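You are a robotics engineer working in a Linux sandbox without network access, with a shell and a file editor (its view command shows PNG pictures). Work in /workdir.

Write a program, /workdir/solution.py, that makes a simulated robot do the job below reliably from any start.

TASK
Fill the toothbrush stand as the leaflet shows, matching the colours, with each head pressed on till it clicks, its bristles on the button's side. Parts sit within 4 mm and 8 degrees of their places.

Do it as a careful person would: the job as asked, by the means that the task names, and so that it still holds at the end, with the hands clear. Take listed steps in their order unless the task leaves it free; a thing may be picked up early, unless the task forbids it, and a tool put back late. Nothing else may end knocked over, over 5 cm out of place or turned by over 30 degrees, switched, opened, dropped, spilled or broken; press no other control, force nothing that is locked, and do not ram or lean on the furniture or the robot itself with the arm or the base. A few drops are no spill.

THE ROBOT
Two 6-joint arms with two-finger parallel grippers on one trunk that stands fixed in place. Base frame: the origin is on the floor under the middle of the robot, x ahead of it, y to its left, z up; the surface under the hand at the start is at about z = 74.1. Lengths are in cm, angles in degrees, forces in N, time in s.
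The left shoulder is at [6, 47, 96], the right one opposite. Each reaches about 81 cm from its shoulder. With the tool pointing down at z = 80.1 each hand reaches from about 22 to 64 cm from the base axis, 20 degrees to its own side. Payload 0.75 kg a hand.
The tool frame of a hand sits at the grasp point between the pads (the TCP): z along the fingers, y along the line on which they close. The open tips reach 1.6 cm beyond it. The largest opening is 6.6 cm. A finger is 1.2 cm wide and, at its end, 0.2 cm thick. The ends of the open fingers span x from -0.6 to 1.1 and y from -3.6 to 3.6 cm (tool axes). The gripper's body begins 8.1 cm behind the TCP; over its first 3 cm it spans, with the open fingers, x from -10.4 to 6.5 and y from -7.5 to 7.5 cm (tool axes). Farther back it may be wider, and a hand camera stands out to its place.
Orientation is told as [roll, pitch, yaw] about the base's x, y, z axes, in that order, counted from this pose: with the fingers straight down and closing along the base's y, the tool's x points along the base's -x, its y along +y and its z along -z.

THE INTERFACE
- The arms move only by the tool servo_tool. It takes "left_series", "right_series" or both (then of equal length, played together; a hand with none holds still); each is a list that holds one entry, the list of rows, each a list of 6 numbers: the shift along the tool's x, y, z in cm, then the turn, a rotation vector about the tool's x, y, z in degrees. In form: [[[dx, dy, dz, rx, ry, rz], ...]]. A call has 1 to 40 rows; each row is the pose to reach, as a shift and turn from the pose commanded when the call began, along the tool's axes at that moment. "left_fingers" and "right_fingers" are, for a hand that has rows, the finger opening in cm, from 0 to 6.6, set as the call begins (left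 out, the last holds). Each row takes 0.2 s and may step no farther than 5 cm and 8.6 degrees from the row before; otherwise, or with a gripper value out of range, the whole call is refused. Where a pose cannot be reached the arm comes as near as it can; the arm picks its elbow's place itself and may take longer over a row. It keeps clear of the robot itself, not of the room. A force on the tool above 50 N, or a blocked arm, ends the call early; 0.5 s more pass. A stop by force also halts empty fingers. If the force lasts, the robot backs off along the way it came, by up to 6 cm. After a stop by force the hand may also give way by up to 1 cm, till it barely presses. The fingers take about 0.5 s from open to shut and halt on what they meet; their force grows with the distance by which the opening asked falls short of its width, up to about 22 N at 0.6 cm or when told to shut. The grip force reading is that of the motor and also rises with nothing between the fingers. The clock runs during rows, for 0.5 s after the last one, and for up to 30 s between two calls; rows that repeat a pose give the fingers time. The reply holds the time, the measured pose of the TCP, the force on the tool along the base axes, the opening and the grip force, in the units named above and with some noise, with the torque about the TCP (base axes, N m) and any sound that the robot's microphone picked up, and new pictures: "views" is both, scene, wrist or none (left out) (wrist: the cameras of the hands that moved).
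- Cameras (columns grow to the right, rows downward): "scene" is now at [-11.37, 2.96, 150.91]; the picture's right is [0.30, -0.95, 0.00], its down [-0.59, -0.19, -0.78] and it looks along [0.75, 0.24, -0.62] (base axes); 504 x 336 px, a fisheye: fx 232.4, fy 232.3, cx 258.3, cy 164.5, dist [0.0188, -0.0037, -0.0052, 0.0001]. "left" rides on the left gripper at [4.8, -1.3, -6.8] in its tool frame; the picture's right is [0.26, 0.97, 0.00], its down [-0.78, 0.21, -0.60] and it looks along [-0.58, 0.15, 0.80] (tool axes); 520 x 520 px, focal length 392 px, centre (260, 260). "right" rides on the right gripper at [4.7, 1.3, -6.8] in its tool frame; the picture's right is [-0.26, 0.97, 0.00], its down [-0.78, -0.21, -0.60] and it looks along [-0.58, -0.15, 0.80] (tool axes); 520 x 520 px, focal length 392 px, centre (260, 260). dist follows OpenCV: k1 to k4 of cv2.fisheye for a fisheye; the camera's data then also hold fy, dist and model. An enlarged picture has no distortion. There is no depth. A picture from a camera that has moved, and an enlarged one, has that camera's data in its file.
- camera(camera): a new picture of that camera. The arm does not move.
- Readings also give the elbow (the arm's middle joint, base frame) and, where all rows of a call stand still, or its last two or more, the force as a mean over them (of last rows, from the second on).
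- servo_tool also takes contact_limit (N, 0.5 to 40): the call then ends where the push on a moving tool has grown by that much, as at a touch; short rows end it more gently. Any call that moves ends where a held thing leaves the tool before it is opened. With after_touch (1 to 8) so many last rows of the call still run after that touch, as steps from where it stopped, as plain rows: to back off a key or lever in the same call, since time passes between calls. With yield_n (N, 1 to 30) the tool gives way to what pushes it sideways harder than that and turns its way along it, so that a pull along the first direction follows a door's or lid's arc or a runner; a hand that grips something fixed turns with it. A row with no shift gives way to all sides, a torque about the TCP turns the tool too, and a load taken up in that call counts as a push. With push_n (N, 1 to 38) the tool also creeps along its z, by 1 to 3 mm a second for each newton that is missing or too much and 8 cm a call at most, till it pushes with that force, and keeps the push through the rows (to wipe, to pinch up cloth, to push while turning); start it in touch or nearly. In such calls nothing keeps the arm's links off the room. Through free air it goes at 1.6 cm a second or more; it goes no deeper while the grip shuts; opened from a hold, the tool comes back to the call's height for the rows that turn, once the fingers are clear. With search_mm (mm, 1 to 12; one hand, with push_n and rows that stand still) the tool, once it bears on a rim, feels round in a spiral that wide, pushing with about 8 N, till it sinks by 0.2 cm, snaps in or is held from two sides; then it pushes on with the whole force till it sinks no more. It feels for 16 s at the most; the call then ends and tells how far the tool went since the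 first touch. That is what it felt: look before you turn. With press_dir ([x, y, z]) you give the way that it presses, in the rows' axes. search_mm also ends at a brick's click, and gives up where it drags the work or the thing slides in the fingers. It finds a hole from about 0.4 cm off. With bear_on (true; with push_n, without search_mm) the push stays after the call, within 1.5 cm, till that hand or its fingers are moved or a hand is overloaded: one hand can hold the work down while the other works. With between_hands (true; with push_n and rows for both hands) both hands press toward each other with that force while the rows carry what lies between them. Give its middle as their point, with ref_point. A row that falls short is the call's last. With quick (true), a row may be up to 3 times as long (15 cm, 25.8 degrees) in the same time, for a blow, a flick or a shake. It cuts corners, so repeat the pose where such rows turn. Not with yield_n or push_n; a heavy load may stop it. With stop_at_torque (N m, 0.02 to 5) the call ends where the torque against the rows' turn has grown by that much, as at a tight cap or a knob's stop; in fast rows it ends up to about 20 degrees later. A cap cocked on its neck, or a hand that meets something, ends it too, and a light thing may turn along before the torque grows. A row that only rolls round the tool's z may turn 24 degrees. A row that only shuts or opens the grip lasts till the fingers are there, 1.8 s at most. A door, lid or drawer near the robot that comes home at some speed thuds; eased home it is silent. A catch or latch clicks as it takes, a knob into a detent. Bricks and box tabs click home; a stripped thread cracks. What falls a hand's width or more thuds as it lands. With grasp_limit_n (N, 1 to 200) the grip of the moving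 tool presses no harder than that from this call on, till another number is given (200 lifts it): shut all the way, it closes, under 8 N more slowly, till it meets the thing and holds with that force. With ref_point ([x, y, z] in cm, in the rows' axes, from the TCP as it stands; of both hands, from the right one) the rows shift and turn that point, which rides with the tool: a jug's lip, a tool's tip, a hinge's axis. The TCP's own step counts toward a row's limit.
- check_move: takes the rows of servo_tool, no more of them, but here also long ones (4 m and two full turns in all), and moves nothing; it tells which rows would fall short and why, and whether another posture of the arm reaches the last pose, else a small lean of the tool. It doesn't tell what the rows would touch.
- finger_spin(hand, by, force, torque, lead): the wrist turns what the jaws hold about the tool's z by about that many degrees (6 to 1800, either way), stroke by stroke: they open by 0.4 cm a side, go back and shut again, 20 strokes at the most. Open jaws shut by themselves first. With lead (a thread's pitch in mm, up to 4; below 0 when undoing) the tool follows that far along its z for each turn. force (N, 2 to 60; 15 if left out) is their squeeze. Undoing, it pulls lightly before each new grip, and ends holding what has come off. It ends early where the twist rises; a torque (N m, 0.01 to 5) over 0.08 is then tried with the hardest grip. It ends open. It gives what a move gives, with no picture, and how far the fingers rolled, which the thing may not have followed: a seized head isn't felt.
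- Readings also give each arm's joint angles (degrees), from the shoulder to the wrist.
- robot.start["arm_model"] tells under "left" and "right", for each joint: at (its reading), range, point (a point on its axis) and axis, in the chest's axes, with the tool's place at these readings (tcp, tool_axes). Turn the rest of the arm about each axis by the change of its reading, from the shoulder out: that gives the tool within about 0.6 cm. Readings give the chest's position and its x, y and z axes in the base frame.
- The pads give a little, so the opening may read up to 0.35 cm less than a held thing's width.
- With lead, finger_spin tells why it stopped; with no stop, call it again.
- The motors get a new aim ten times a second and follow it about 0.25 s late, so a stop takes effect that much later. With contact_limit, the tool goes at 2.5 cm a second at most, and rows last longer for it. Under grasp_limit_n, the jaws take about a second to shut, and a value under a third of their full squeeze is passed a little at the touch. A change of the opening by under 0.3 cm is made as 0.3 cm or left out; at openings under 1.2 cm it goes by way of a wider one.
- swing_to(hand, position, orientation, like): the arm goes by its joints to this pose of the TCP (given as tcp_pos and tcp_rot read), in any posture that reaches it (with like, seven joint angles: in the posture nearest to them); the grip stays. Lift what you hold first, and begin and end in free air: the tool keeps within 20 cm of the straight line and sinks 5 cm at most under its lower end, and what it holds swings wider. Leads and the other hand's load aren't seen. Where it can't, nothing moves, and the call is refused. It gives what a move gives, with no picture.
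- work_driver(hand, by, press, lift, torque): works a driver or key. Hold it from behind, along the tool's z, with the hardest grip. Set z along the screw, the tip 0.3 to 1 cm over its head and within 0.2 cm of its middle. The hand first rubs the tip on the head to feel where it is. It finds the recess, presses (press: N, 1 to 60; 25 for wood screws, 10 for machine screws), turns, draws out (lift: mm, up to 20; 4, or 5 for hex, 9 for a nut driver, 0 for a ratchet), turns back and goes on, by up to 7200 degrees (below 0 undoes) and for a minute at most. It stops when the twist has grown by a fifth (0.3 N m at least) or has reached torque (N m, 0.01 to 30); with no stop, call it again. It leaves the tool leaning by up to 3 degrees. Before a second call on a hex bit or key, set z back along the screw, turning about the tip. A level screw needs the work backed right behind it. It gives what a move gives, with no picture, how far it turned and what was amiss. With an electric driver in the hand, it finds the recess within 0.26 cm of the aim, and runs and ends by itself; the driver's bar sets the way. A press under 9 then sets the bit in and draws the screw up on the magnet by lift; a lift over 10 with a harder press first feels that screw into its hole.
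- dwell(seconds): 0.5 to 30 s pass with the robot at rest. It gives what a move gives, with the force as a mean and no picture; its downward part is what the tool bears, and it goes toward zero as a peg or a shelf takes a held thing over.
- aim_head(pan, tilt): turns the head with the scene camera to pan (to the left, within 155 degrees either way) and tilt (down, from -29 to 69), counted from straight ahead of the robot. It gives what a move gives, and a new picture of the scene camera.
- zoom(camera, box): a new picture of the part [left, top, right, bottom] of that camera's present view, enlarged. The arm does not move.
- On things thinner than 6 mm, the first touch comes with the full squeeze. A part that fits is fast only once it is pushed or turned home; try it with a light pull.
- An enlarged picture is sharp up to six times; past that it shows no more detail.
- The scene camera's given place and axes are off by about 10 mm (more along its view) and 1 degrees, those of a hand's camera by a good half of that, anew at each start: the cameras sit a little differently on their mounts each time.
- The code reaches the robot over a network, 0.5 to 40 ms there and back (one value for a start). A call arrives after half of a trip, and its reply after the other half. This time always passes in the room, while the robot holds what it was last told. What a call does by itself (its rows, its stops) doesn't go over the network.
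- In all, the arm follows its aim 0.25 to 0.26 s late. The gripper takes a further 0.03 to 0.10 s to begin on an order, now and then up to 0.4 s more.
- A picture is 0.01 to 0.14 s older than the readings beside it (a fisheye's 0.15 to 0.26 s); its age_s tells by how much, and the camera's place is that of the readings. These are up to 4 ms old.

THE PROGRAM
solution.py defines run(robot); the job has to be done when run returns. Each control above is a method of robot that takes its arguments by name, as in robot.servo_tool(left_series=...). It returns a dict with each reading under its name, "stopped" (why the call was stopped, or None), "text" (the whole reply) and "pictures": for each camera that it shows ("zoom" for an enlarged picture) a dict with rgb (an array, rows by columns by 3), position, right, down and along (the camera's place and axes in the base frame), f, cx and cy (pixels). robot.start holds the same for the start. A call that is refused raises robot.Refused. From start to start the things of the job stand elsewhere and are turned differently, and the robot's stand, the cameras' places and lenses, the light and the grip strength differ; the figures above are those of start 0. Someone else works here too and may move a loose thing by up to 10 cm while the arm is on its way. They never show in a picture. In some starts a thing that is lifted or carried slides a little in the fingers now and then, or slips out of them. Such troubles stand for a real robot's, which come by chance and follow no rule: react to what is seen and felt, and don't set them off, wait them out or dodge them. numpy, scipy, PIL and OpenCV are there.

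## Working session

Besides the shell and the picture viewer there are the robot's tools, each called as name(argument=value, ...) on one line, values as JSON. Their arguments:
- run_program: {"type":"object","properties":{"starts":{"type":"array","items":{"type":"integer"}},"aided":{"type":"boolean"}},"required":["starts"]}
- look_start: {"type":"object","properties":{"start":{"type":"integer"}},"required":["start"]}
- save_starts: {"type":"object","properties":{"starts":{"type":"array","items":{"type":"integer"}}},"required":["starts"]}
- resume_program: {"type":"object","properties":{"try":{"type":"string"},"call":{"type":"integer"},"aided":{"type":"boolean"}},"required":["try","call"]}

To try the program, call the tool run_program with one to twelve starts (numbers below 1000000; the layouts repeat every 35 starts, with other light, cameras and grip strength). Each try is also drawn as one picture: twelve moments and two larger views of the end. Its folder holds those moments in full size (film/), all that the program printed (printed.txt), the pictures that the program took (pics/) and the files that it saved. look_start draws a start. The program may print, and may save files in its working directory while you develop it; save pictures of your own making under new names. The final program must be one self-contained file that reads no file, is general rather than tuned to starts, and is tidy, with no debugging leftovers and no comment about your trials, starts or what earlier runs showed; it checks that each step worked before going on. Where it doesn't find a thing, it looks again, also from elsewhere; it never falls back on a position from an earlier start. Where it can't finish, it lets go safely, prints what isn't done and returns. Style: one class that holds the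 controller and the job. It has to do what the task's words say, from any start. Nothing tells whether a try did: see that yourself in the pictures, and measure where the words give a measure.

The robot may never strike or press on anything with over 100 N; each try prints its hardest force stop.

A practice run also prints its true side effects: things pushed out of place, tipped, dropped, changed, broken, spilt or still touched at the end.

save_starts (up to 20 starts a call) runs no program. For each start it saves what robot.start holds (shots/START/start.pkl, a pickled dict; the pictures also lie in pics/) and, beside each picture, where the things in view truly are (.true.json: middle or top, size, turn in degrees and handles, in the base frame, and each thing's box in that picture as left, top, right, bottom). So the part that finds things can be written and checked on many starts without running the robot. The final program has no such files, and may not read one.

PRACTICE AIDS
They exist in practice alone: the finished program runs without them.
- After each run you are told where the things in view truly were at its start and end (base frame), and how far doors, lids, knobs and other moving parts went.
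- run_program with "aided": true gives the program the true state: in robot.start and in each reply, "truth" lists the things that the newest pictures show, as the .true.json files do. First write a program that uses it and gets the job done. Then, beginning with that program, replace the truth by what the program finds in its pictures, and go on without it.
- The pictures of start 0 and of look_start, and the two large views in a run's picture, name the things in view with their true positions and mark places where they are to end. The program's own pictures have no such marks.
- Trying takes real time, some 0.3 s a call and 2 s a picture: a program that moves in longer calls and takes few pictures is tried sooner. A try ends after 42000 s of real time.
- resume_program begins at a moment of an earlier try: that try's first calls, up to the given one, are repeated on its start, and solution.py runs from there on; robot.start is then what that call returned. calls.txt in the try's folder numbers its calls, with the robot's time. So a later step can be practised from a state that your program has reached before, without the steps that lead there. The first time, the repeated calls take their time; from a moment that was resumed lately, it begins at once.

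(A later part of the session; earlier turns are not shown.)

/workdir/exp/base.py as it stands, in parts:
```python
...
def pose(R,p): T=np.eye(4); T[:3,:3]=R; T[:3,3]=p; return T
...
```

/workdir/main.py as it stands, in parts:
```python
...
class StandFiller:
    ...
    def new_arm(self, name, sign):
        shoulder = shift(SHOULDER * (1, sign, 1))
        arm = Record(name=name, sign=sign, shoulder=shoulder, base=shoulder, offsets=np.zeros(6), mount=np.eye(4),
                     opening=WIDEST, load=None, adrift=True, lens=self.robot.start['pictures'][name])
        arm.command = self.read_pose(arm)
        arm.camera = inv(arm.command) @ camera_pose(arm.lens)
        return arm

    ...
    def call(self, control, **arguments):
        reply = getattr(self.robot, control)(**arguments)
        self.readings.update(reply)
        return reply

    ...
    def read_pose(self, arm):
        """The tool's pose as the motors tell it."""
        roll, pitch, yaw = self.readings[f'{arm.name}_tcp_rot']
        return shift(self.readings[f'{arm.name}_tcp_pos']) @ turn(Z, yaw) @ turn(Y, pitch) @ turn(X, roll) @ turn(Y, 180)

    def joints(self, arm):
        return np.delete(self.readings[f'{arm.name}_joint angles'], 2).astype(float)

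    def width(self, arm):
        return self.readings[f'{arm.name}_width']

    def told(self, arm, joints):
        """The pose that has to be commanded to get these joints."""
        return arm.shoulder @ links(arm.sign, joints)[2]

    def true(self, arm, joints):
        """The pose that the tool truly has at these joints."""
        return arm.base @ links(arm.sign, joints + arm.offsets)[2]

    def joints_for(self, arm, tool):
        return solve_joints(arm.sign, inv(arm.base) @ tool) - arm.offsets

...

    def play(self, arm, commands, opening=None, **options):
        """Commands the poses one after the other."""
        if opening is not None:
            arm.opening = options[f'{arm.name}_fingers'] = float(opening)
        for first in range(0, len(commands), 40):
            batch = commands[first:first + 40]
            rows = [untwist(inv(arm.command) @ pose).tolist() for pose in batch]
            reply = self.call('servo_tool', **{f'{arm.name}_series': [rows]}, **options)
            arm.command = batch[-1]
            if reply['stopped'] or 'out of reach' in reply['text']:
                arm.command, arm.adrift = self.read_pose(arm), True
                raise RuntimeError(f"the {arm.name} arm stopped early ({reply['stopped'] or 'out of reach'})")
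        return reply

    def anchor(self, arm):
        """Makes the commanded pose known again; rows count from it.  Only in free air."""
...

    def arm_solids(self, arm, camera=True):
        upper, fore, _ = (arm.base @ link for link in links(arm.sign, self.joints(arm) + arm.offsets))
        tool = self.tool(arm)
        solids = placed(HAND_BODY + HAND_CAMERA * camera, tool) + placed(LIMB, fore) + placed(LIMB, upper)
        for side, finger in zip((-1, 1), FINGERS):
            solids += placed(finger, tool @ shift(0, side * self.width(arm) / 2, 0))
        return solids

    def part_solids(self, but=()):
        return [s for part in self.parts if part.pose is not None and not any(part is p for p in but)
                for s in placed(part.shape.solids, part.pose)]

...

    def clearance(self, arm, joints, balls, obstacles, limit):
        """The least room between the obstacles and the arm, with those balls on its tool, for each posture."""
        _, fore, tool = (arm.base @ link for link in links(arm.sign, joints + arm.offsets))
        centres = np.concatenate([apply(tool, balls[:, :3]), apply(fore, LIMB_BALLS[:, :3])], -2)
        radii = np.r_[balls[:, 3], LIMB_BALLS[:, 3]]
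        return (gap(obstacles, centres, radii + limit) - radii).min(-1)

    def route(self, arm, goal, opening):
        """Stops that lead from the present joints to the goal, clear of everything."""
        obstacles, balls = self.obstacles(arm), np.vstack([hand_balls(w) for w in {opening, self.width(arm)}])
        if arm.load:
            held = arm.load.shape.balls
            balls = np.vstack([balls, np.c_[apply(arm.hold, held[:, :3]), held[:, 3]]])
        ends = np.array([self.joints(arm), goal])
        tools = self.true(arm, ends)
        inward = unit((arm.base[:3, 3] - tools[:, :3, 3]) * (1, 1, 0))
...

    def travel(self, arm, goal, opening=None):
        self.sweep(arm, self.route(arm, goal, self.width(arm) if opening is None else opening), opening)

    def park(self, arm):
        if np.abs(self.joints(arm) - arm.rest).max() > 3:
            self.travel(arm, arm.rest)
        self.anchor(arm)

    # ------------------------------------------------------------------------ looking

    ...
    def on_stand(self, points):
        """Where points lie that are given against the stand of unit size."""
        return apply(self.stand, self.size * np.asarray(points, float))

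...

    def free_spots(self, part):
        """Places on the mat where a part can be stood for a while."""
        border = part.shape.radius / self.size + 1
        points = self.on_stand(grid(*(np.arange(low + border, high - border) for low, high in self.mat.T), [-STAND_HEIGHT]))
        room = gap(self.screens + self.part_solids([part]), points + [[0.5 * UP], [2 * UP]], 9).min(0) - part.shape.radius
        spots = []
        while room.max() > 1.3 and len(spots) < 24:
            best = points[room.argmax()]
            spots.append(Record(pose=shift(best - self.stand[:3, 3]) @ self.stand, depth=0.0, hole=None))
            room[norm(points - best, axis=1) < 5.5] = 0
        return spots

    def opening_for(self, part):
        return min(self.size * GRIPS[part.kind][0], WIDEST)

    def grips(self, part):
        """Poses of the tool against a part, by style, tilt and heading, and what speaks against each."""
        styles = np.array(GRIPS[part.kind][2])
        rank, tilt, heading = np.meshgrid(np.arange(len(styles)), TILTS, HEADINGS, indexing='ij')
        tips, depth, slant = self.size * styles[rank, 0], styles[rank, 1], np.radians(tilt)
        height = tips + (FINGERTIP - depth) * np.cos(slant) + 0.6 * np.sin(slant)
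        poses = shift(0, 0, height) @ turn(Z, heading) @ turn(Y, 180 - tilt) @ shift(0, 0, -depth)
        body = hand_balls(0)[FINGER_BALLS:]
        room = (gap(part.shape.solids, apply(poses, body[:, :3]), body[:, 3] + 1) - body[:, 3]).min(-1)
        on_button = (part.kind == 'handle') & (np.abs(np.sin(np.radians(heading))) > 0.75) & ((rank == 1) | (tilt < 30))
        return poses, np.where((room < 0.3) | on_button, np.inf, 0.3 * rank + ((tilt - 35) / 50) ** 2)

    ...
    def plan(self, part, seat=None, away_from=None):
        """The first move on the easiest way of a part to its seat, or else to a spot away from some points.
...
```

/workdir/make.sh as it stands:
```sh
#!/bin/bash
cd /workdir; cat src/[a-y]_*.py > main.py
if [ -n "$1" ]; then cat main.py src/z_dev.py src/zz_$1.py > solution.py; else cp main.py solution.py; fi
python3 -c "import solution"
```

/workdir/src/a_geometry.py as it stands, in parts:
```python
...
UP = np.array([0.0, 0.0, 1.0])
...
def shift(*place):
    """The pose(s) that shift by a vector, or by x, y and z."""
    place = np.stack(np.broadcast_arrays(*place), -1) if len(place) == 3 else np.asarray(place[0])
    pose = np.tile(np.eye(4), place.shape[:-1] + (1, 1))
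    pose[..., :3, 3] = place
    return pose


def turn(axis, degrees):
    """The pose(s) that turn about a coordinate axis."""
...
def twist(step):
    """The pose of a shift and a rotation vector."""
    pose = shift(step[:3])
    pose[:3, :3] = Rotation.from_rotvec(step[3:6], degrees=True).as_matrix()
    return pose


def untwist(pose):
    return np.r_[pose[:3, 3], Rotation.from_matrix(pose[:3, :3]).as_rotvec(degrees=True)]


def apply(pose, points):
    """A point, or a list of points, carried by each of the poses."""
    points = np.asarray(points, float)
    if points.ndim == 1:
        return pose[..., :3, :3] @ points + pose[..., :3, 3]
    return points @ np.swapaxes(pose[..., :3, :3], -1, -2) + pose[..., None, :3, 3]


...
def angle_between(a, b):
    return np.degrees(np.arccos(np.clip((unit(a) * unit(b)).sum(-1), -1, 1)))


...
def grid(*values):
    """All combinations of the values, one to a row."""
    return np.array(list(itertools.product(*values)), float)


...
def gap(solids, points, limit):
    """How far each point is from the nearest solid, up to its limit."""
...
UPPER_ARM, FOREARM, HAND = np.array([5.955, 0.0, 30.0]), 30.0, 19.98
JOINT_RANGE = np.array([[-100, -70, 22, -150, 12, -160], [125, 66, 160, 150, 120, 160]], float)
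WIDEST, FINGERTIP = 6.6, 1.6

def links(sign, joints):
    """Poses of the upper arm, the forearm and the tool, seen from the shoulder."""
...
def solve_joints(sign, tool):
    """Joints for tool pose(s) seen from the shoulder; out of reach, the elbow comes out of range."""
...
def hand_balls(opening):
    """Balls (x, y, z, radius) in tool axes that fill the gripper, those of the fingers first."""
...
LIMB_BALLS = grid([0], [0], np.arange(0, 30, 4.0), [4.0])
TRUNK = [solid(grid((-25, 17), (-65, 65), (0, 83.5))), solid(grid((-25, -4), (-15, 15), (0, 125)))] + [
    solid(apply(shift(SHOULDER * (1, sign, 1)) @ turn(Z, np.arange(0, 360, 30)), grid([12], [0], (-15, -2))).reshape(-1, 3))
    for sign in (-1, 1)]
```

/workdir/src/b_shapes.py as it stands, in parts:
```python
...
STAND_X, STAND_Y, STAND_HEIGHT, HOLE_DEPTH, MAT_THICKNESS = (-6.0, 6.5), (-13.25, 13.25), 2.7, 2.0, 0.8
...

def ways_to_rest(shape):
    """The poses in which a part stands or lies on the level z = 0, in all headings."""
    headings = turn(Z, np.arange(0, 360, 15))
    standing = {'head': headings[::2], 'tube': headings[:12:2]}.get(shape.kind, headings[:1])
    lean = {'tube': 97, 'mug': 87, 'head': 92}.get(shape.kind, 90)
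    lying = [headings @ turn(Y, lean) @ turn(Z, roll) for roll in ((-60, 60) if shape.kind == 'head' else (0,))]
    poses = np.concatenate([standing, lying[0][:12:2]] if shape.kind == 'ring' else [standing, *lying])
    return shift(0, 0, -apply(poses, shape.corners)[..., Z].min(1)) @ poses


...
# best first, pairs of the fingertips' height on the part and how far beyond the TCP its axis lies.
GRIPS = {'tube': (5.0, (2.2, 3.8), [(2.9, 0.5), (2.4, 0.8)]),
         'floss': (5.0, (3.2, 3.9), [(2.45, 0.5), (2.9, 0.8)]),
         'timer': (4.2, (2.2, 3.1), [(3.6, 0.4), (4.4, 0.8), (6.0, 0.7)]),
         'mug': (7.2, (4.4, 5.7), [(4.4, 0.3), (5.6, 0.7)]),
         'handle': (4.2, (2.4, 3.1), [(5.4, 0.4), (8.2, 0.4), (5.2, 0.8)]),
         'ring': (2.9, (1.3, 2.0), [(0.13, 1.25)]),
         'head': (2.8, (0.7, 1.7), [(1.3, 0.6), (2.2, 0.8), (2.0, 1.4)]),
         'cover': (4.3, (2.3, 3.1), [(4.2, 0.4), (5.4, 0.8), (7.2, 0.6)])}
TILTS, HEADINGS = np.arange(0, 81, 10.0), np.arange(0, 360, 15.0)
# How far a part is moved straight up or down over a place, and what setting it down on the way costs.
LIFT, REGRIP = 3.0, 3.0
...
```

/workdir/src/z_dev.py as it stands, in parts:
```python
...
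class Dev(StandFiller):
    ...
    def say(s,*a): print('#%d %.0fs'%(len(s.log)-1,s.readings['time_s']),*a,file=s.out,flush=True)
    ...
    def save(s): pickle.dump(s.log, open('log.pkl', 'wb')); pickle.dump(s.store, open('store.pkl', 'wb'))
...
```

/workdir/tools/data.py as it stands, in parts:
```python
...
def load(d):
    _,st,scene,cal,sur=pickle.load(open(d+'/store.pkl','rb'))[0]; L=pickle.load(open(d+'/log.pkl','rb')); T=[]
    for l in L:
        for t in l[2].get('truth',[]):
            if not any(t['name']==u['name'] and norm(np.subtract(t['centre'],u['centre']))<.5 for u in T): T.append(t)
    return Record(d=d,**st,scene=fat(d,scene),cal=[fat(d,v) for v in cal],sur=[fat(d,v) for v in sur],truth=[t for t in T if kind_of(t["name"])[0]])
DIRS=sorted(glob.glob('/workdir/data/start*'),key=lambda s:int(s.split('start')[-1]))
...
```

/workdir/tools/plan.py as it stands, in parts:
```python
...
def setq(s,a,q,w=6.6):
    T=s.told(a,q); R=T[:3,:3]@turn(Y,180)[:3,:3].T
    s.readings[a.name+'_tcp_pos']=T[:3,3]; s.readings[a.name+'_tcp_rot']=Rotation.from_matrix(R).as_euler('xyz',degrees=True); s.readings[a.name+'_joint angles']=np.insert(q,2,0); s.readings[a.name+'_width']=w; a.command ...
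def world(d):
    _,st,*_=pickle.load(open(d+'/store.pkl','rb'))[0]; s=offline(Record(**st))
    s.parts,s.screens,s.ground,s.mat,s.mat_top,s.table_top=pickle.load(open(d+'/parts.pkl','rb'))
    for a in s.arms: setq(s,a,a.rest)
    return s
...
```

View /tmp/a.png

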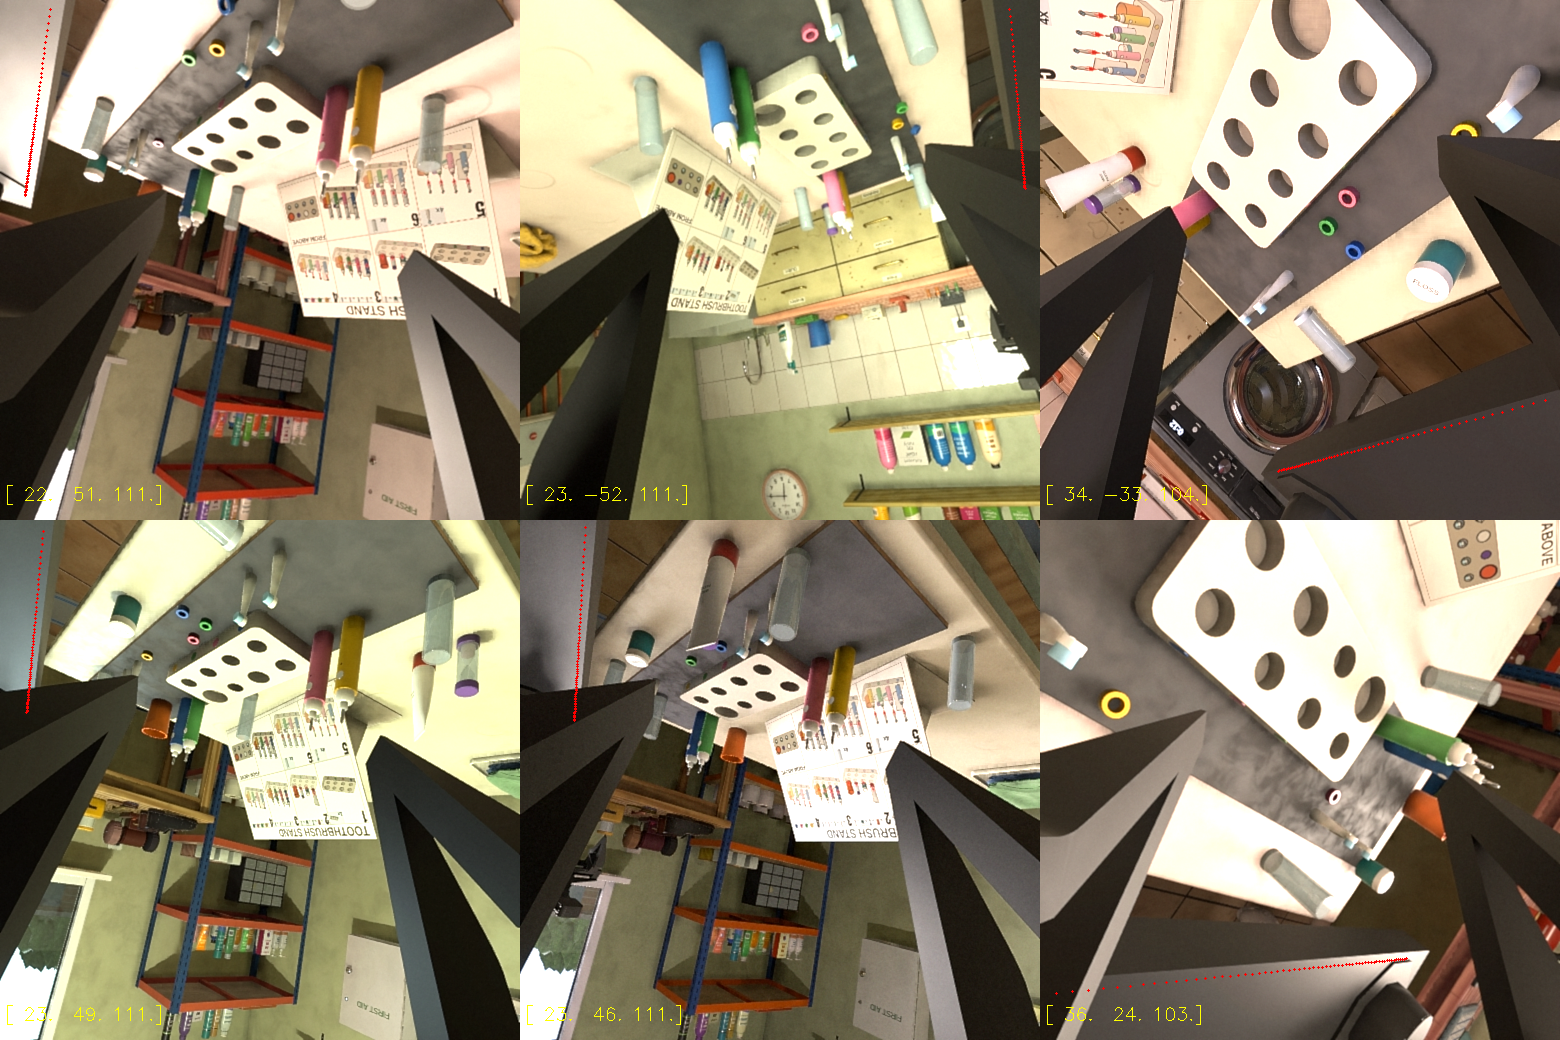

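```bash
cd /workdir && sed -i 's/solid(grid((-25, 17), (-65, 65), (0, 83.5)))/solid(grid((-25, 18), (-65, 65), (0, 83)))/' src/a_geometry.py && cat > src/zz_probe.py <<'E'
    def work(s):
        a=s.arms[1]; s.anchor(a)
        for z in (76.,80.):
          for az,tilt in ((0,0),(0,10),(0,20),(0,35),(0,60),(45,0),(45,30),(90,0),(90,30),(90,60),(135,10),(180,0),(180,20)):
            xs=np.arange(42,18,-.75); T=shift(xs,-15,z)@turn(Z,az)@turn(Y,180-tilt)
            rows=[untwist(inv(a.command)@t).tolist() for t in T]
            try: r=s.robot.check_move(right_series=[rows])
            except Exception as e: s.say('refused',e); continue
            b=hand_balls(6.6); c=(gap(TRUNK[:1],apply(T,b[:,:3]),30)-b[:,3]).min(1)
            s.store.append((z,az,tilt,xs,c,r['text']))

def run(robot):
    d = Dev(robot)
    try: d.work()
    finally: d.save()
E
./make.sh probe
```

```text
(no output)
```

run_program(starts=[1])

```text
start 1: the program ran to its end; ended at 1 s after 27 calls; force stops 0; side effects: none; picture: runs/014_start1/film.png
truly, at the start (base frame, cm): blue toothbrush handle middle [48.7, -34.5, 81.5], turned -97.0 degrees; blue marker ring middle [37.5, -20.9, 74.3], turned -29.0 degrees; brush head cover middle [60.1, 9.7, 77.9], turned 122.0 degrees; pink toothbrush handle middle [53.1, 3.4, 81.5], turned -97.0 degrees; pink marker ring middle [35.4, -4.6, 74.3], turned 125.0 degrees; brush head cover middle [27.7, -33.7, 77.9], turned 36.0 degrees; green toothbrush handle middle [49.3, -29.3, 81.5], turned -97.0 degrees; green marker ring middle [38.4, 0.6, 74.3], turned 74.0 degrees; brush head cover middle [31.7, 16.1, 77.9], turned 32.0 degrees; yellow toothbrush handle middle [53.7, 8.5, 81.5], turned -97.0 degrees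; yellow marker ring middle [34.1, -11.0, 74.3], turned 95.0 degrees; brush head cover middle [26.3, -27.3, 74.4], turned 85.0 degrees; mint toothpaste tube middle [41.5, 23.3, 80.4], turned 115.0 degrees; dental floss dispenser middle [27.9, -14.8, 75.5], turned 113.0 degrees; sand timer middle [30.0, -1.2, 77.1], turned 7.0 degrees; tooth mug middle [45.5, -41.6, 77.7], turned 9.0 degrees
truly, at the end (base frame, cm): blue toothbrush handle middle [48.7, -34.5, 81.5], turned -97.0 degrees; blue marker ring middle [37.5, -20.9, 74.3], turned -29.0 degrees; brush head cover middle [60.1, 9.7, 77.9], turned 122.0 degrees; pink toothbrush handle middle [53.1, 3.4, 81.5], turned -97.0 degrees; pink marker ring middle [35.4, -4.6, 74.3], turned 125.0 degrees; brush head cover middle [27.7, -33.7, 77.9], turned 36.0 degrees; green toothbrush handle middle [49.3, -29.3, 81.5], turned -97.0 degrees; green marker ring middle [38.4, 0.6, 74.3], turned 74.0 degrees; brush head cover middle [31.7, 16.1, 77.9], turned 32.0 degrees; yellow toothbrush handle middle [53.7, 8.5, 81.5], turned -97.0 degrees; yellow marker ring middle [34.1, -11.0, 74.3], turned 95.0 degrees; brush head cover middle [26.3, -27.3, 74.4], turned 85.0 degrees; mint toothpaste tube middle [41.5, 23.3, 80.4], turned 115.0 degrees; dental floss dispenser middle [27.9, -14.8, 75.5], turned 113.0 degrees; sand timer middle [30.0, -1.2, 77.1], turned 7.0 degrees; tooth mug middle [45.5, -41.6, 77.7], turned 9.0 degrees
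```

```bash
cd /workdir && python3 -c "
import pickle,re
S=pickle.load(open('runs/014_start1/store.pkl','rb'))
print(S[0][-1][:1200])
for z,az,t,xs,c,txt in S:
    m=re.search(r'[Rr]ows? (\d+)',txt); n=int(m.group(1)) if m else 0
    print(z,az,t,n,xs[n-1],c[max(n-2,0):n].round(1))
"; cat runs/014_start1/dev.txt
```

```text
right hand would fall short: row 26, 27, 28, 29, 30, 31, 32 (row 26: the arm would meet the robot's body; short by 0.5 cm and 0.0 degrees; no clear posture reaches the last pose from here; it does with the tool turned by [0.0, 30.0, 0.0] degrees about the base axes)
76.0 0 0 26 23.25 [-0.5 -0.5]
76.0 0 10 24 24.75 [-0.9 -1.5]
76.0 0 20 22 26.25 [-0.6 -1.3]
76.0 0 35 21 27.0 [-1.1 -1.9]
76.0 0 60 10 35.25 [-0.7 -0.7]
76.0 45 0 26 23.25 [-0.5 -0.5]
76.0 45 30 21 27.0 [-0.7 -1.4]
76.0 90 0 24 24.75 [-0.2 -0.2]
76.0 90 30 24 24.75 [-0.9 -1.7]
76.0 90 60 23 25.5 [-0.2 -0.9]
76.0 135 10 27 22.5 [-0.  -0.5]
76.0 180 0 31 19.5 [-0.7 -1.4]
76.0 180 20 0 18.75 []
80.0 0 0 31 19.5 [-0.2 -0.5]
80.0 0 10 30 20.25 [-0.1 -0.6]
80.0 0 20 28 21.75 [0.6 0.1]
80.0 0 35 21 27.0 [-0.9 -0.9]
80.0 0 60 16 30.75 [-0.4 -0.4]
80.0 45 0 27 22.5 [ 0.1 -0.3]
80.0 45 30 24 24.75 [-0.2 -0.2]
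80.0 90 0 27 22.5 [-0.2 -0.4]
80.0 90 30 26 23.25 [ 0.1 -0.2]
80.0 90 60 24 24.75 [-0.9 -1.7]
80.0 135 10 28 21.75 [-0.1 -0.5]
80.0 180 0 31 19.5 [-0.2 -0.5]
80.0 180 20 0 18.75 []
```

```bash
cd /workdir && export OMP_NUM_THREADS=1 OPENBLAS_NUM_THREADS=1; cat > /tmp/t.py <<'E'
import sys; sys.path.insert(0,'/workdir/tools')
from plan import *
for n in (1,5,6,9,10,11):
    s=world(DIRS[n]); print(n,untwist(s.stand)[[0,1,2,5]],s.size)
    for p in s.parts:
        if p.kind in('cover',) or (n==10 and p.kind in('timer','floss')): print('  ',p.name,p.pose[:3,3],p.pose[:3,2],[round(norm((p.pose[:3,3]-a.base[:3,3])[:2])) for a in s.arms], gap(s.screens[1:],apply(p.pose,[[0,0,5.]]),30))
E
python3 /tmp/t.py; python3 -c "
import cv2,numpy as np
ims=[cv2.resize(cv2.imread('/tmp/det_%d.png'%i)[120:820,200:1700],(750,350),interpolation=cv2.INTER_AREA) for i in (9,10,11,6)]
cv2.imwrite('/tmp/a.png',np.vstack([np.hstack(ims[i:i+2]) for i in range(0,4,2)]))"
```

```text
1 [ 47.36 -12.51  76.63  -6.24] 1.0247926958430724
   cover [31.17 16.03 73.03] [0.01 0.   1.  ] [40, 68] [30.]
   cover [59.64  9.84 73.03] [0. 0. 1.] [65, 78] [11.67]
   cover [ 30.98 -27.83  74.47] [-1.    0.09 -0.  ] [79, 31] [27.96]
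   cover [ 27.52 -33.76  73.03] [ 0. -0.  1.] [83, 25] [26.82]
5 [46.39 -8.54 77.27 -9.19] 1.0408786785440736
   cover [33.78 14.46 75.13] [-0.98  0.18 -0.  ] [43, 68] [29.65]
   cover [ 55.34 -18.47  73.64] [-0. -0.  1.] [82, 57] [7.87]
   cover [55.76 24.81 74.47] [ 0.01 -0.    1.  ] [55, 87] [24.12]
   cover [ 28.87 -33.82  74.52] [-0.   -0.01  1.  ] [84, 26] [30.]
6 [48.9  10.1  77.36 12.08] 0.9615601199875097
   cover [ 74.   -14.61  73.92] [0. 0. 1.] [92, 75] [9.29]
   cover [47.46 44.8  74.78] [-0.   -0.01  1.  ] [41, 101] [14.24]
   cover [58.45 37.11 73.96] [0.01 0.   1.  ] [53, 99] [4.41]
   cover [34.22 -5.73 74.02] [ 0. -0.  1.] [60, 50] [27.28]
9 [49.2   7.05 76.99 13.89] 0.9759223769600784
   cover [57.08 18.38 73.53] [-0. -0.  1.] [59, 83] [8.86]
   cover [34.47  3.2  74.84] [-0.99 -0.14 -0.  ] [52, 58] [30.]
   cover [33.37 32.55 74.35] [0.01 0.   1.  ] [31, 84] [26.34]
   cover [ 35.71 -18.72  73.47] [ 0. -0.  1.] [72, 41] [30.]
10 [46.4  -3.51 77.97 -3.01] 0.9953585778949625
   floss [ 55.78 -21.52  74.46] [-0. -0.  1.] [85, 56] [5.86]
   timer [57.45 13.18 74.41] [0. 0. 1.] [61, 79] [14.52]
   cover [ 58.25 -31.9   74.47] [-0.  0.  1.] [94, 54] [10.1]
   cover [28.42 10.91 74.4 ] [0. 0. 1.] [42, 62] [30.]
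   cover [ 51.52 -34.72  75.37] [ 0.01 -0.    1.  ] [93, 47] [14.74]
   cover [49.98 33.63 75.29] [ 0.01 -0.    1.  ] [46, 92] [26.93]
11 [48.84  9.28 76.54 14.51] 0.9275528819231486
   cover [29.07  9.8  73.19] [0. 0. 1.] [44, 61] [30.]
   cover [30.96 -1.3  73.21] [0. 0. 1.] [54, 52] [30.]
   cover [33.54 39.66 74.01] [-0.01 -0.01  1.  ] [29, 91] [26.33]
   cover [ 62.67 -14.67  74.43] [0.97 0.23 0.  ] [84, 65] [3.84]
```

View /tmp/a.png

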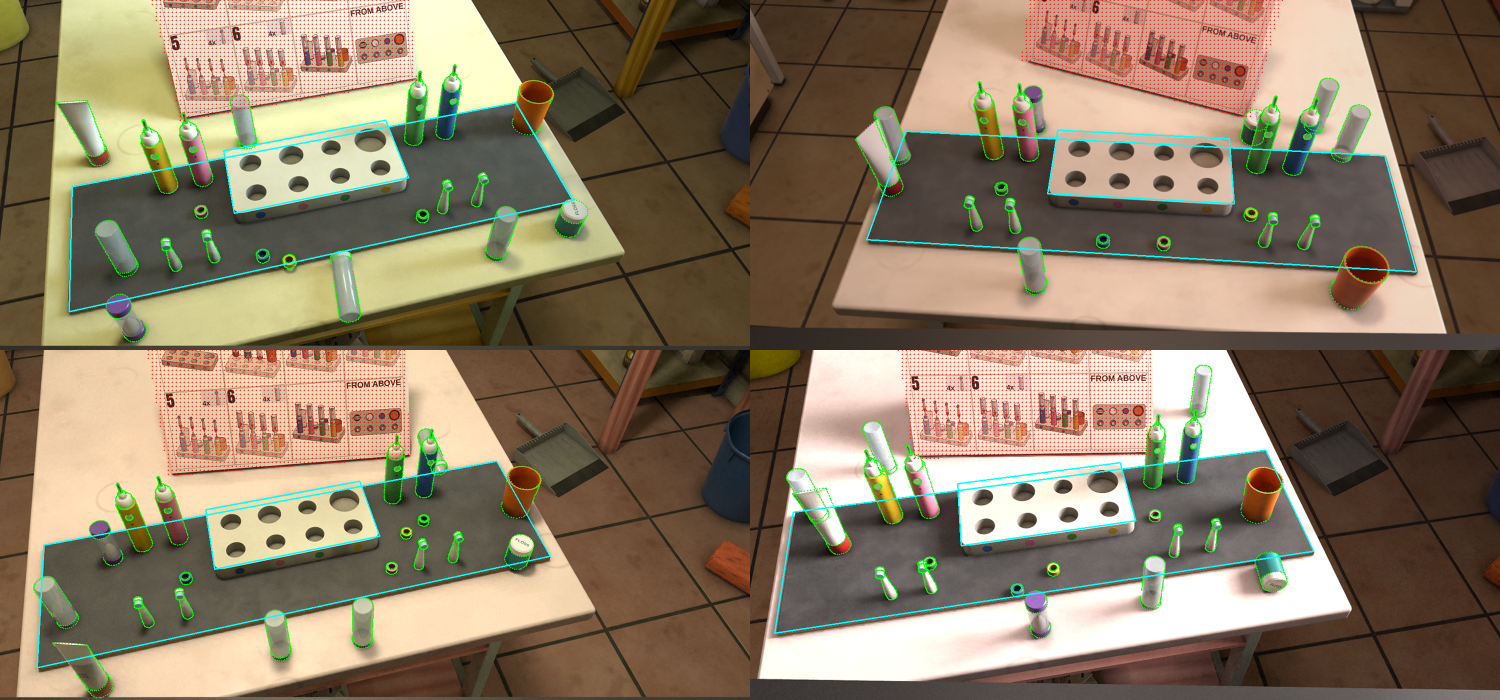

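```bash
cd /workdir && export OMP_NUM_THREADS=1 OPENBLAS_NUM_THREADS=1; cat > /tmp/t.py <<'E'
import sys; sys.path.insert(0,'/workdir/tools')
from plan import *
for n in (0,1,2,3,4,5):
    s=world(DIRS[n]); L=pickle.load(open(DIRS[n]+'/log.pkl','rb'))
    for a in s.arms:
        R=[]; s.readings=dict(L[0][2]); cmd=None
        for name,kw,r,_ in L[1:]:
            if name=='swing_to' and kw['hand']==a.name: cmd=s.read_pose(a)
            q0=s.joints(a); s.readings.update(r)
            if name=='servo_tool' and a.name+'_series' in kw and cmd is not None:
                P=np.array([cmd@twist(x) for x in kw[a.name+'_series'][0]]); cmd=P[-1]; qc=solve_joints(a.sign,inv(a.shoulder)@P); q=solve_joints(a.sign,inv(a.shoulder)@s.read_pose(a))
                if 8<len(P)<40: R.append((qc[-1]-qc[-8],qc[-1]-q,q,np.r_[r[a.name+'_force'],r[a.name+'_wrist_torque']]))
        R=np.array(R); print(n,a.name,len(R),' | '.join('%+.2f(%.2f) %+.2f(%.2f)'%tuple(f(R[sg*R[:,0,j]>(2,3,2,2,2,2)[j],1,j]) for sg in(1,-1) for f in(np.median,np.std)) for j in range(6)))
E
python3 /tmp/t.py 2>/dev/null
```

```text
0 left 17 +0.10(0.06) -0.10(0.14) | -0.16(0.16) -1.25(0.52) | -0.06(0.16) -0.97(0.15) | +0.21(0.23) -0.32(0.19) | +0.28(0.13) -0.33(0.18) | +0.25(0.30) -0.12(0.26)
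0 right 17 +0.15(0.17) -0.19(0.09) | -0.24(0.06) -1.14(0.60) | +0.02(0.12) -0.95(0.11) | +0.26(0.33) -0.28(0.18) | +0.31(0.15) -0.35(0.11) | +0.14(0.12) -0.16(0.23)
1 left 13 +0.16(0.05) -0.05(0.20) | -0.37(0.24) -1.82(0.72) | -0.05(0.06) -0.66(0.30) | +0.28(0.16) -0.19(0.15) | +0.02(0.23) -0.37(0.14) | +0.24(0.22) -0.19(0.18)
1 right 14 +0.21(0.13) -0.16(0.14) | -0.16(0.21) -1.21(0.23) | +0.08(0.12) -0.69(0.42) | +0.29(0.29) -0.36(0.18) | -0.09(0.33) -0.01(0.26) | +0.01(0.17) -0.48(0.20)
2 left 15 +0.11(0.07) -0.22(0.16) | -0.16(0.30) -1.13(0.78) | +0.06(0.10) -0.94(0.66) | +0.37(0.23) -0.17(0.14) | +0.40(0.46) -0.32(0.09) | -0.05(0.21) -0.27(0.24)
2 right 15 +0.11(0.13) -0.26(0.16) | -0.21(0.18) -1.33(0.30) | -0.09(0.16) -0.91(0.36) | +0.34(0.19) -0.25(0.13) | +0.41(0.16) -0.08(0.22) | +0.14(0.18) -0.18(0.12)
3 left 12 +0.12(0.07) -0.17(0.12) | -0.26(0.17) -1.29(0.66) | +0.10(0.03) -0.99(0.22) | +0.36(0.11) -0.39(0.17) | +0.32(0.23) -0.31(0.23) | +0.11(0.20) -0.14(0.17)
3 right 16 +0.14(0.10) -0.10(0.08) | -0.19(0.23) -1.41(0.49) | +0.01(0.10) -0.85(0.38) | +0.45(0.14) -0.20(0.21) | +0.13(0.26) -0.38(0.07) | +0.14(0.20) -0.11(0.12)
4 left 15 +0.19(0.06) -0.23(0.06) | -0.22(0.29) -1.44(0.67) | -0.16(0.17) -1.10(0.55) | +0.34(0.16) -0.22(0.19) | +0.55(0.38) -0.26(0.21) | +0.16(0.19) -0.31(0.11)
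4 right 16 +0.25(0.38) -0.19(0.06) | -0.12(0.17) -0.94(0.65) | -0.03(0.14) -1.04(0.38) | +0.39(0.25) -0.37(0.17) | +0.23(0.27) -0.27(0.18) | +0.24(0.20) -0.08(0.47)
5 left 12 +0.17(0.08) -0.31(0.10) | -0.18(0.11) -0.47(0.59) | +0.10(0.22) -0.76(0.27) | +0.46(0.17) -0.14(0.21) | +0.15(0.16) -0.25(0.11) | +0.20(0.18) -0.22(0.13)
5 right 16 +0.16(0.14) -0.27(0.08) | -0.31(0.31) -0.82(0.47) | +0.01(0.19) -0.75(0.49) | +0.18(0.22) -0.46(0.19) | +0.04(0.25) -0.22(0.18) | +0.37(0.37) -0.20(0.28)
```

```bash
cd /workdir && export OMP_NUM_THREADS=1 OPENBLAS_NUM_THREADS=1; python3 - <<'E'
s=open('/tmp/t.py').read()
s=s[:s.index("        R=np.array(R)")]+'''        for dq,lag,q,w in R:
            T=s.told(a,q); J=[]
            for j in range(6):
                U=s.told(a,q+np.eye(6)[j]*.01); J.append(np.r_[(U-T)[:3,3]/100/np.radians(.01),untwist(U@inv(T))[3:]/.01])
            A.append((lag,-np.array(J)@w,q))
A=np.array(A)
for j in range(6):
    k,b=np.polyfit(A[:,1,j],A[:,0,j],1); print(j,'deg/Nm %.2f -> K %.1f Nm/rad'%(k,57.3/k),'b %.2f'%b,'r %.2f'%np.corrcoef(A[:,0,j],A[:,1,j])[0,1],'tau',np.percentile(A[:,1,j],[10,50,90]), 'res %.2f'%np.std(A[:,0,j]-k*A[:,1,j]))
'''
s=s.replace("for n in (0,1,2,3,4,5):","A=[]\nfor n in range(12):")
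exec(s)
E
```

```text
0 deg/Nm 0.04 -> K 1597.6 Nm/rad b 0.00 r 0.07 tau [-0.46  0.01  0.5 ] res 0.22
1 deg/Nm -0.31 -> K -182.0 Nm/rad b -0.75 r -0.19 tau [-0.74 -0.15  0.3 ] res 0.67
2 deg/Nm 0.37 -> K 153.7 Nm/rad b -0.43 r 0.77 tau [-1.59 -0.02  1.35] res 0.36
3 deg/Nm -0.02 -> K -3366.5 Nm/rad b 0.02 r -0.01 tau [-0.18 -0.02  0.15] res 0.33
4 deg/Nm -0.18 -> K -319.3 Nm/rad b -0.06 r -0.47 tau [-1.29 -0.16  0.98] res 0.29
5 deg/Nm 1.10 -> K 52.3 Nm/rad b -0.01 r 0.10 tau [-0.03  0.    0.03] res 0.28
```

```bash
cd /workdir && python3 - <<'E'
def sub(p,*pairs):
    s=open(p).read()
    for a,b in zip(pairs[::2],pairs[1::2]):
        assert s.count(a)==1,(p,a,s.count(a)); s=s.replace(a,b)
    open(p,'w').write(s)
open('tools/ed.py','w').write('''def sub(p,*pairs):
    p='/workdir/src/'+[f for f in __import__('os').listdir('/workdir/src') if f.startswith(p+'_') or f==p+'.py'][0] if '/' not in p else p
    s=open(p).read()
    for a,b in zip(pairs[::2],pairs[1::2]):
        if isinstance(a,tuple):
            assert s.count(a[0])==1,(p,a,s.count(a[0])); i=s.index(a[0]); j=s.index(a[1],i+1) if a[1] else len(s); s=s[:i]+b+s[j:]
        else:
            assert s.count(a)==1,(p,a,s.count(a)); s=s.replace(a,b)
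    open(p,'w').write(s)
''')
import sys; sys.path.insert(0,'tools')
from ed import sub
sub('a','''JOINT_RANGE = np.array([[-100, -70, 22, -150, 12, -160], [125, 66, 160, 150, 120, 160]], float)
''','''JOINT_RANGE = np.array([[-100, -70, 20, -165, 8, -168], [125, 68, 160, 165, 122, 168]], float)
# By how much a joint's command leads the joint, for friction and sag, as it turns back or forth.
JOINT_LEAD = np.array([[-0.17, -1.3, -0.9, -0.3, -0.27, -0.18], [0.17, -0.2, 0.0, 0.3, 0.27, 0.18]])
''')
sub('b',("GRIPS = {","# How far a part"),'''GRIPS = {'tube': (5.0, (2.2, 3.8), [(2.9, 0.5), (2.4, 0.8)]),
         'floss': (5.0, (3.2, 3.9), [(2.45, 0.5), (2.9, 0.8)]),
         'timer': (4.2, (2.2, 3.1), [(3.6, 0.4), (4.4, 0.8), (6.0, 0.7)]),
         'mug': (7.2, (4.4, 5.7), [(4.4, 0.3), (5.6, 0.7)]),
         'handle': (4.2, (2.4, 3.1), [(5.4, 0.4), (8.2, 0.4), (5.2, 0.8)]),
         'ring': (2.9, (1.3, 2.0), [(0.13, 1.25)]),
         'head': (2.8, (0.7, 1.7), [(1.3, 0.6), (2.2, 0.8), (2.0, 1.4)]),
         'cover': (4.3, (2.3, 3.1), [(4.2, 0.4), (4.4, 0.8), (7.4, 0.8), (1.1, 0.8)])}
HEADINGS = np.arange(0, 360, 15.0)
''')
sub('d',"opening=WIDEST, load=None,","lead=np.zeros(6), load=None,",
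("    def play(","    def arm_solids"),'''    def aim(self, arm):
        """Where the tool was sent."""
        return self.true(arm, arm.target)

    def drive(self, arm, path, opening=None, **options):
        """Sends the arm through the postures, one to a row."""
        commands = []
        for joints in path:
            arm.lead, arm.target = np.clip(arm.lead + 2 * (joints - arm.target), *JOINT_LEAD), joints
            commands.append(self.told(arm, joints + arm.lead))
        if opening is not None:
            options[f'{arm.name}_fingers'] = float(opening)
        for batch in np.array_split(commands, (len(commands) + 39) // 40):
            rows = [untwist(inv(arm.command) @ pose).tolist() for pose in batch]
            reply = self.call('servo_tool', **{f'{arm.name}_series': [rows]}, **options)
            arm.command = batch[-1]
            if reply['stopped'] or 'out of reach' in reply['text']:
                self.lose_track(arm)
                raise RuntimeError(f"the {arm.name} arm stopped early ({reply['stopped'] or 'out of reach'})")
        return reply

    def lose_track(self, arm):
        """Notes that the commanded pose, from which rows count, is only known to be near the one read."""
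        arm.command, arm.target, arm.lead, arm.adrift = self.read_pose(arm), self.joints(arm), np.zeros(6), True

    def anchor(self, arm):
        """Makes the commanded pose known again.  Only in free air."""
        if arm.adrift:
            self.lose_track(arm)
            position, orientation, angles = (list(map(float, self.readings[f'{arm.name}_{key}']))
                                             for key in ('tcp_pos', 'tcp_rot', 'joint angles'))
            self.call('swing_to', hand=arm.name, position=position, orientation=orientation, like=angles)
            arm.adrift = False

    def sweep(self, arm, stops, opening=None):
        """Goes by the joints through the stops."""
        path, here = [], arm.target
        for there in stops:
            tools = self.told(arm, np.linspace(here, there, 21))
            steps = np.array([untwist(inv(a) @ b) for a, b in zip(tools, tools[1:])])
            pace = max(norm(steps[:, :3], axis=1).max() / (3.2 if arm.load else 4.2), norm(steps[:, 3:], axis=1).max() / 7.5,
                       np.abs(there - here).max() / 200)
            path += [*(here + eased(20 * pace + 1) * (there - here)), there]
            here = there
        self.drive(arm, path, opening)

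    def glide(self, arm, *stops, pace=0.9):
        """Sends the tool along straight lines through the poses, by pace cm a row at most."""
        path, here = [], self.aim(arm)
        for there in stops:
            step = untwist(inv(here) @ there)
            path += [here @ twist(part) for part in eased(max(norm(step[:3]) / pace, norm(step[3:]) / 4)) * step]
            here = there
        return self.drive(arm, self.joints_for(arm, np.array(path + [here])))

    def creep(self, arm, goal, point=(0, 0, 0), pace=0.5):
        """Glides to a pose, making up for what a point that rides with the tool has so far fallen short."""
        miss = apply(self.aim(arm), point) - apply(self.tool(arm), point)
        return self.glide(arm, shift(miss) @ goal, pace=pace)

    def set_fingers(self, arm, opening):
        self.drive(arm, [arm.target] * 4, opening)

''',
("    def clearance(","    def route("),'''    def clearance(self, arm, joints, balls, obstacles, limit):
        """The least room between the obstacles and the arm, with those balls on its tool, for each posture.

        The trunk counts once more where the motors take the tool to be, since the robot goes by that.
        """
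        _, fore, tool = (arm.base @ link for link in links(arm.sign, joints + arm.offsets))
        centres = np.concatenate([apply(tool, balls[:, :3]), apply(fore, LIMB_BALLS[:, :3])], -2)
        radii = np.r_[balls[:, 3], LIMB_BALLS[:, 3]]
        to_trunk = gap(TRUNK, apply(self.told(arm, joints), balls[:, :3]), balls[:, 3] + limit) - balls[:, 3]
        return np.minimum((gap(obstacles, centres, radii + limit) - radii).min(-1), to_trunk.min(-1))

''',
'''    def travel(self, arm, goal, opening=None):
''','''    def travel(self, arm, goal, opening=None):
        self.anchor(arm)
''','''            self.travel(arm, arm.rest)
        self.anchor(arm)
''','''            self.travel(arm, arm.rest)
        if not arm.load and self.width(arm) < WIDEST - 0.4:
            self.set_fingers(arm, WIDEST)
''','''        arm.command = self.read_pose(arm)
        arm.camera''','''        self.lose_track(arm)
        arm.camera''',"lead=np.zeros(6), load=None, adrift=True,","load=None,")
sub('g',("    def free_spots","    def opening_for"),'''    def free_spots(self, part):
        """Places on the mat where a part can be stood for a while, or laid if it doesn't stand now."""
        border, others = part.shape.radius / self.size + 1, self.screens + self.part_solids([part])
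        cells = grid(*(np.arange(low + border, high - border) for low, high in self.mat.T), [-STAND_HEIGHT])
        room = gap(others, self.on_stand(cells) + [[0.5 * UP], [2 * UP]], 9).min(0)
        inside = self.size * np.abs(cells[:, None, :2] - self.mat).min((1, 2))

        def spread_out(room, count):
            while room.max() > 1.3 and count:
                cell, count = cells[room.argmax()], count - 1
                room[norm(cells - cell, axis=1) < 5.5] = 0
                yield self.stand @ shift(self.size * cell)

        poses = list(spread_out(room - part.shape.radius, 24))
        if not self.stands(part):
            lying = lowered(part.shape, turn(Z, HEADINGS[::3]) @ turn(Y, 90) @ shift(0, 0, -part.shape.height / 2))
            poses += [pose for spot in spread_out(np.minimum(room, inside + 1) - part.shape.height / 2, 2) for pose in spot @ lying]
        return [Record(pose=pose, depth=0.0, hole=None) for pose in poses]

    def stands(self, part):
        return angle_between(part.pose[:3, 2], UP) < 50

''',
"np.arange(len(styles)), TILTS, HEADINGS","np.arange(len(styles)), tilts + 2.9 * part.failures % 7.5, HEADINGS",
'''        styles = np.array(GRIPS[part.kind][2])
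''','''        styles = np.array(GRIPS[part.kind][2])
        tilts = np.arange(0, 80, 7.5) if self.stands(part) else np.r_[-120:-44:15, 45:130:7.5]
''',"0.6 * np.sin(slant)","0.6 * np.abs(np.sin(slant))","((tilt - 35) / 50) ** 2)","((np.abs(tilt) - 35) / 50) ** 2 + (tilt < 0))","(tilt < 30)","(np.abs(tilt) < 30)")
sub('b','''    return shift(0, 0, -apply(poses, shape.corners)[..., Z].min(1)) @ poses
''','''    return lowered(shape, poses)
''','''def ways_to_rest''','''def lowered(shape, poses):
    """The poses, shifted up or down till the part touches the level z = 0."""
    return shift(0, 0, -apply(poses, shape.corners)[..., Z].min(-1)) @ poses


def ways_to_rest''')
sub('tools/plan.py',"a.command=T","s.lose_track(a)")
E
./make.sh; export OMP_NUM_THREADS=1 OPENBLAS_NUM_THREADS=1; time python3 tools/plan.py 1 5 6 9 11 2
```

```text
/start1 70s fl5:r8/0.4 ti6:r23/0.1 mu7:r15/0.8 tu4:l45/2.7 ha1:l53/4.8 ha2:r0/2.5 ha0:r15/0.8 ha3:l30/3.6 r23/0.4 ri1:r15/0.2 ri2:r23/0.3 ri0:r38/1.2 ri3:r15/0.2 he1:r30/0.1 he2:r30/0.3 he0:r15/1.3 he3:r0/0.8 co1:r8/0.4 co2:r38/0.7 co0:l30/0.0 co3:r90/3.4 
/start2 67s fl5:r30/0.7 ti6:r45/2.0 mu7:r0/1.2 tu4:l45/2.5 ha1:l45/4.7 ha2:r8/2.7 ha0:r23/0.7 ha3:l30/3.6 r23/0.4 ri1:NONE!!ri2:r30/1.1 ri0:r23/0.2 ri3:r0/3.7 he1:r30/0.1 he2:r38/0.2 he0:r30/3.0 he3:r0/0.6 co1:r23/0.5 co2:r15/0.3 co0:r45/1.8 co3:r23/1.3 
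/start5 79s fl5:r15/0.4 ti6:l45/1.9 mu7:r15/1.0 tu4:NONE!!ha1:l38/3.0 ha2:r0/2.7 ha0:r23/1.0 ha3:l30/3.8 r15/0.6 ri1:l38/0.8 ri2:r30/1.3 ri0:l23/0.1 ri3:r23/0.9 he1:r38/0.4 he2:r0/0.6 he0:l15/0.2 he3:r15/2.2 co1:r15/0.6 co2:r8/0.3 co0:l23/0.1 co3:l90/5.8 
/start6 74s fl5:r45/10.3 l23/0.1 ti6:l15/0.2 mu7:r38/1.8 tu4:l30/2.2 ha1:l30/1.7 ha2:r38/2.1 ha0:r23/3.2 l23/0.1 ha3:l23/1.3 ri1:r45/3.1 ri2:l23/1.1 ri0:l15/0.2 ri3:r30/0.1 he1:l8/0.3 he2:l8/0.4 he0:r23/4.6 l23/0.3 he3:r23/0.1 co1:l15/0.2 co2:l15/0.3 co0:l15/0.2 co3:r53/2.5 
/start9 74s fl5:r45/2.9 ti6:l15/1.1 mu7:r30/2.1 tu4:l30/1.9 ha1:l0/2.0 ha2:r38/2.3 ha0:r30/3.3 l23/0.2 ha3:l38/2.3 ri1:l23/0.8 ri2:l30/0.7 ri0:l15/1.2 ri3:r30/0.0 he1:l8/0.4 he2:l15/1.1 he0:l38/1.5 he3:r15/0.6 co1:l8/0.3 co2:l30/1.0 co0:l45/1.4 co3:l75/3.4 
start11 81s fl5:r15/3.2 l23/0.1 ti6:l23/0.4 mu7:r38/2.0 tu4:l30/3.6 ha1:l0/1.7 ha2:r38/2.0 ha0:r23/3.3 l23/0.1 ha3:l23/1.7 ri1:l23/4.4 ri2:r30/0.6 ri0:l23/0.9 ri3:r23/0.6 he1:l8/0.3 he2:l8/0.3 he0:l30/1.3 he3:r23/0.1 co1:l15/0.2 co2:l15/0.2 co0:l8/0.3 co3:r120/12.3 r75/2.2 
real	3m46.718s
user	7m16.167s
sys	0m4.267s
```

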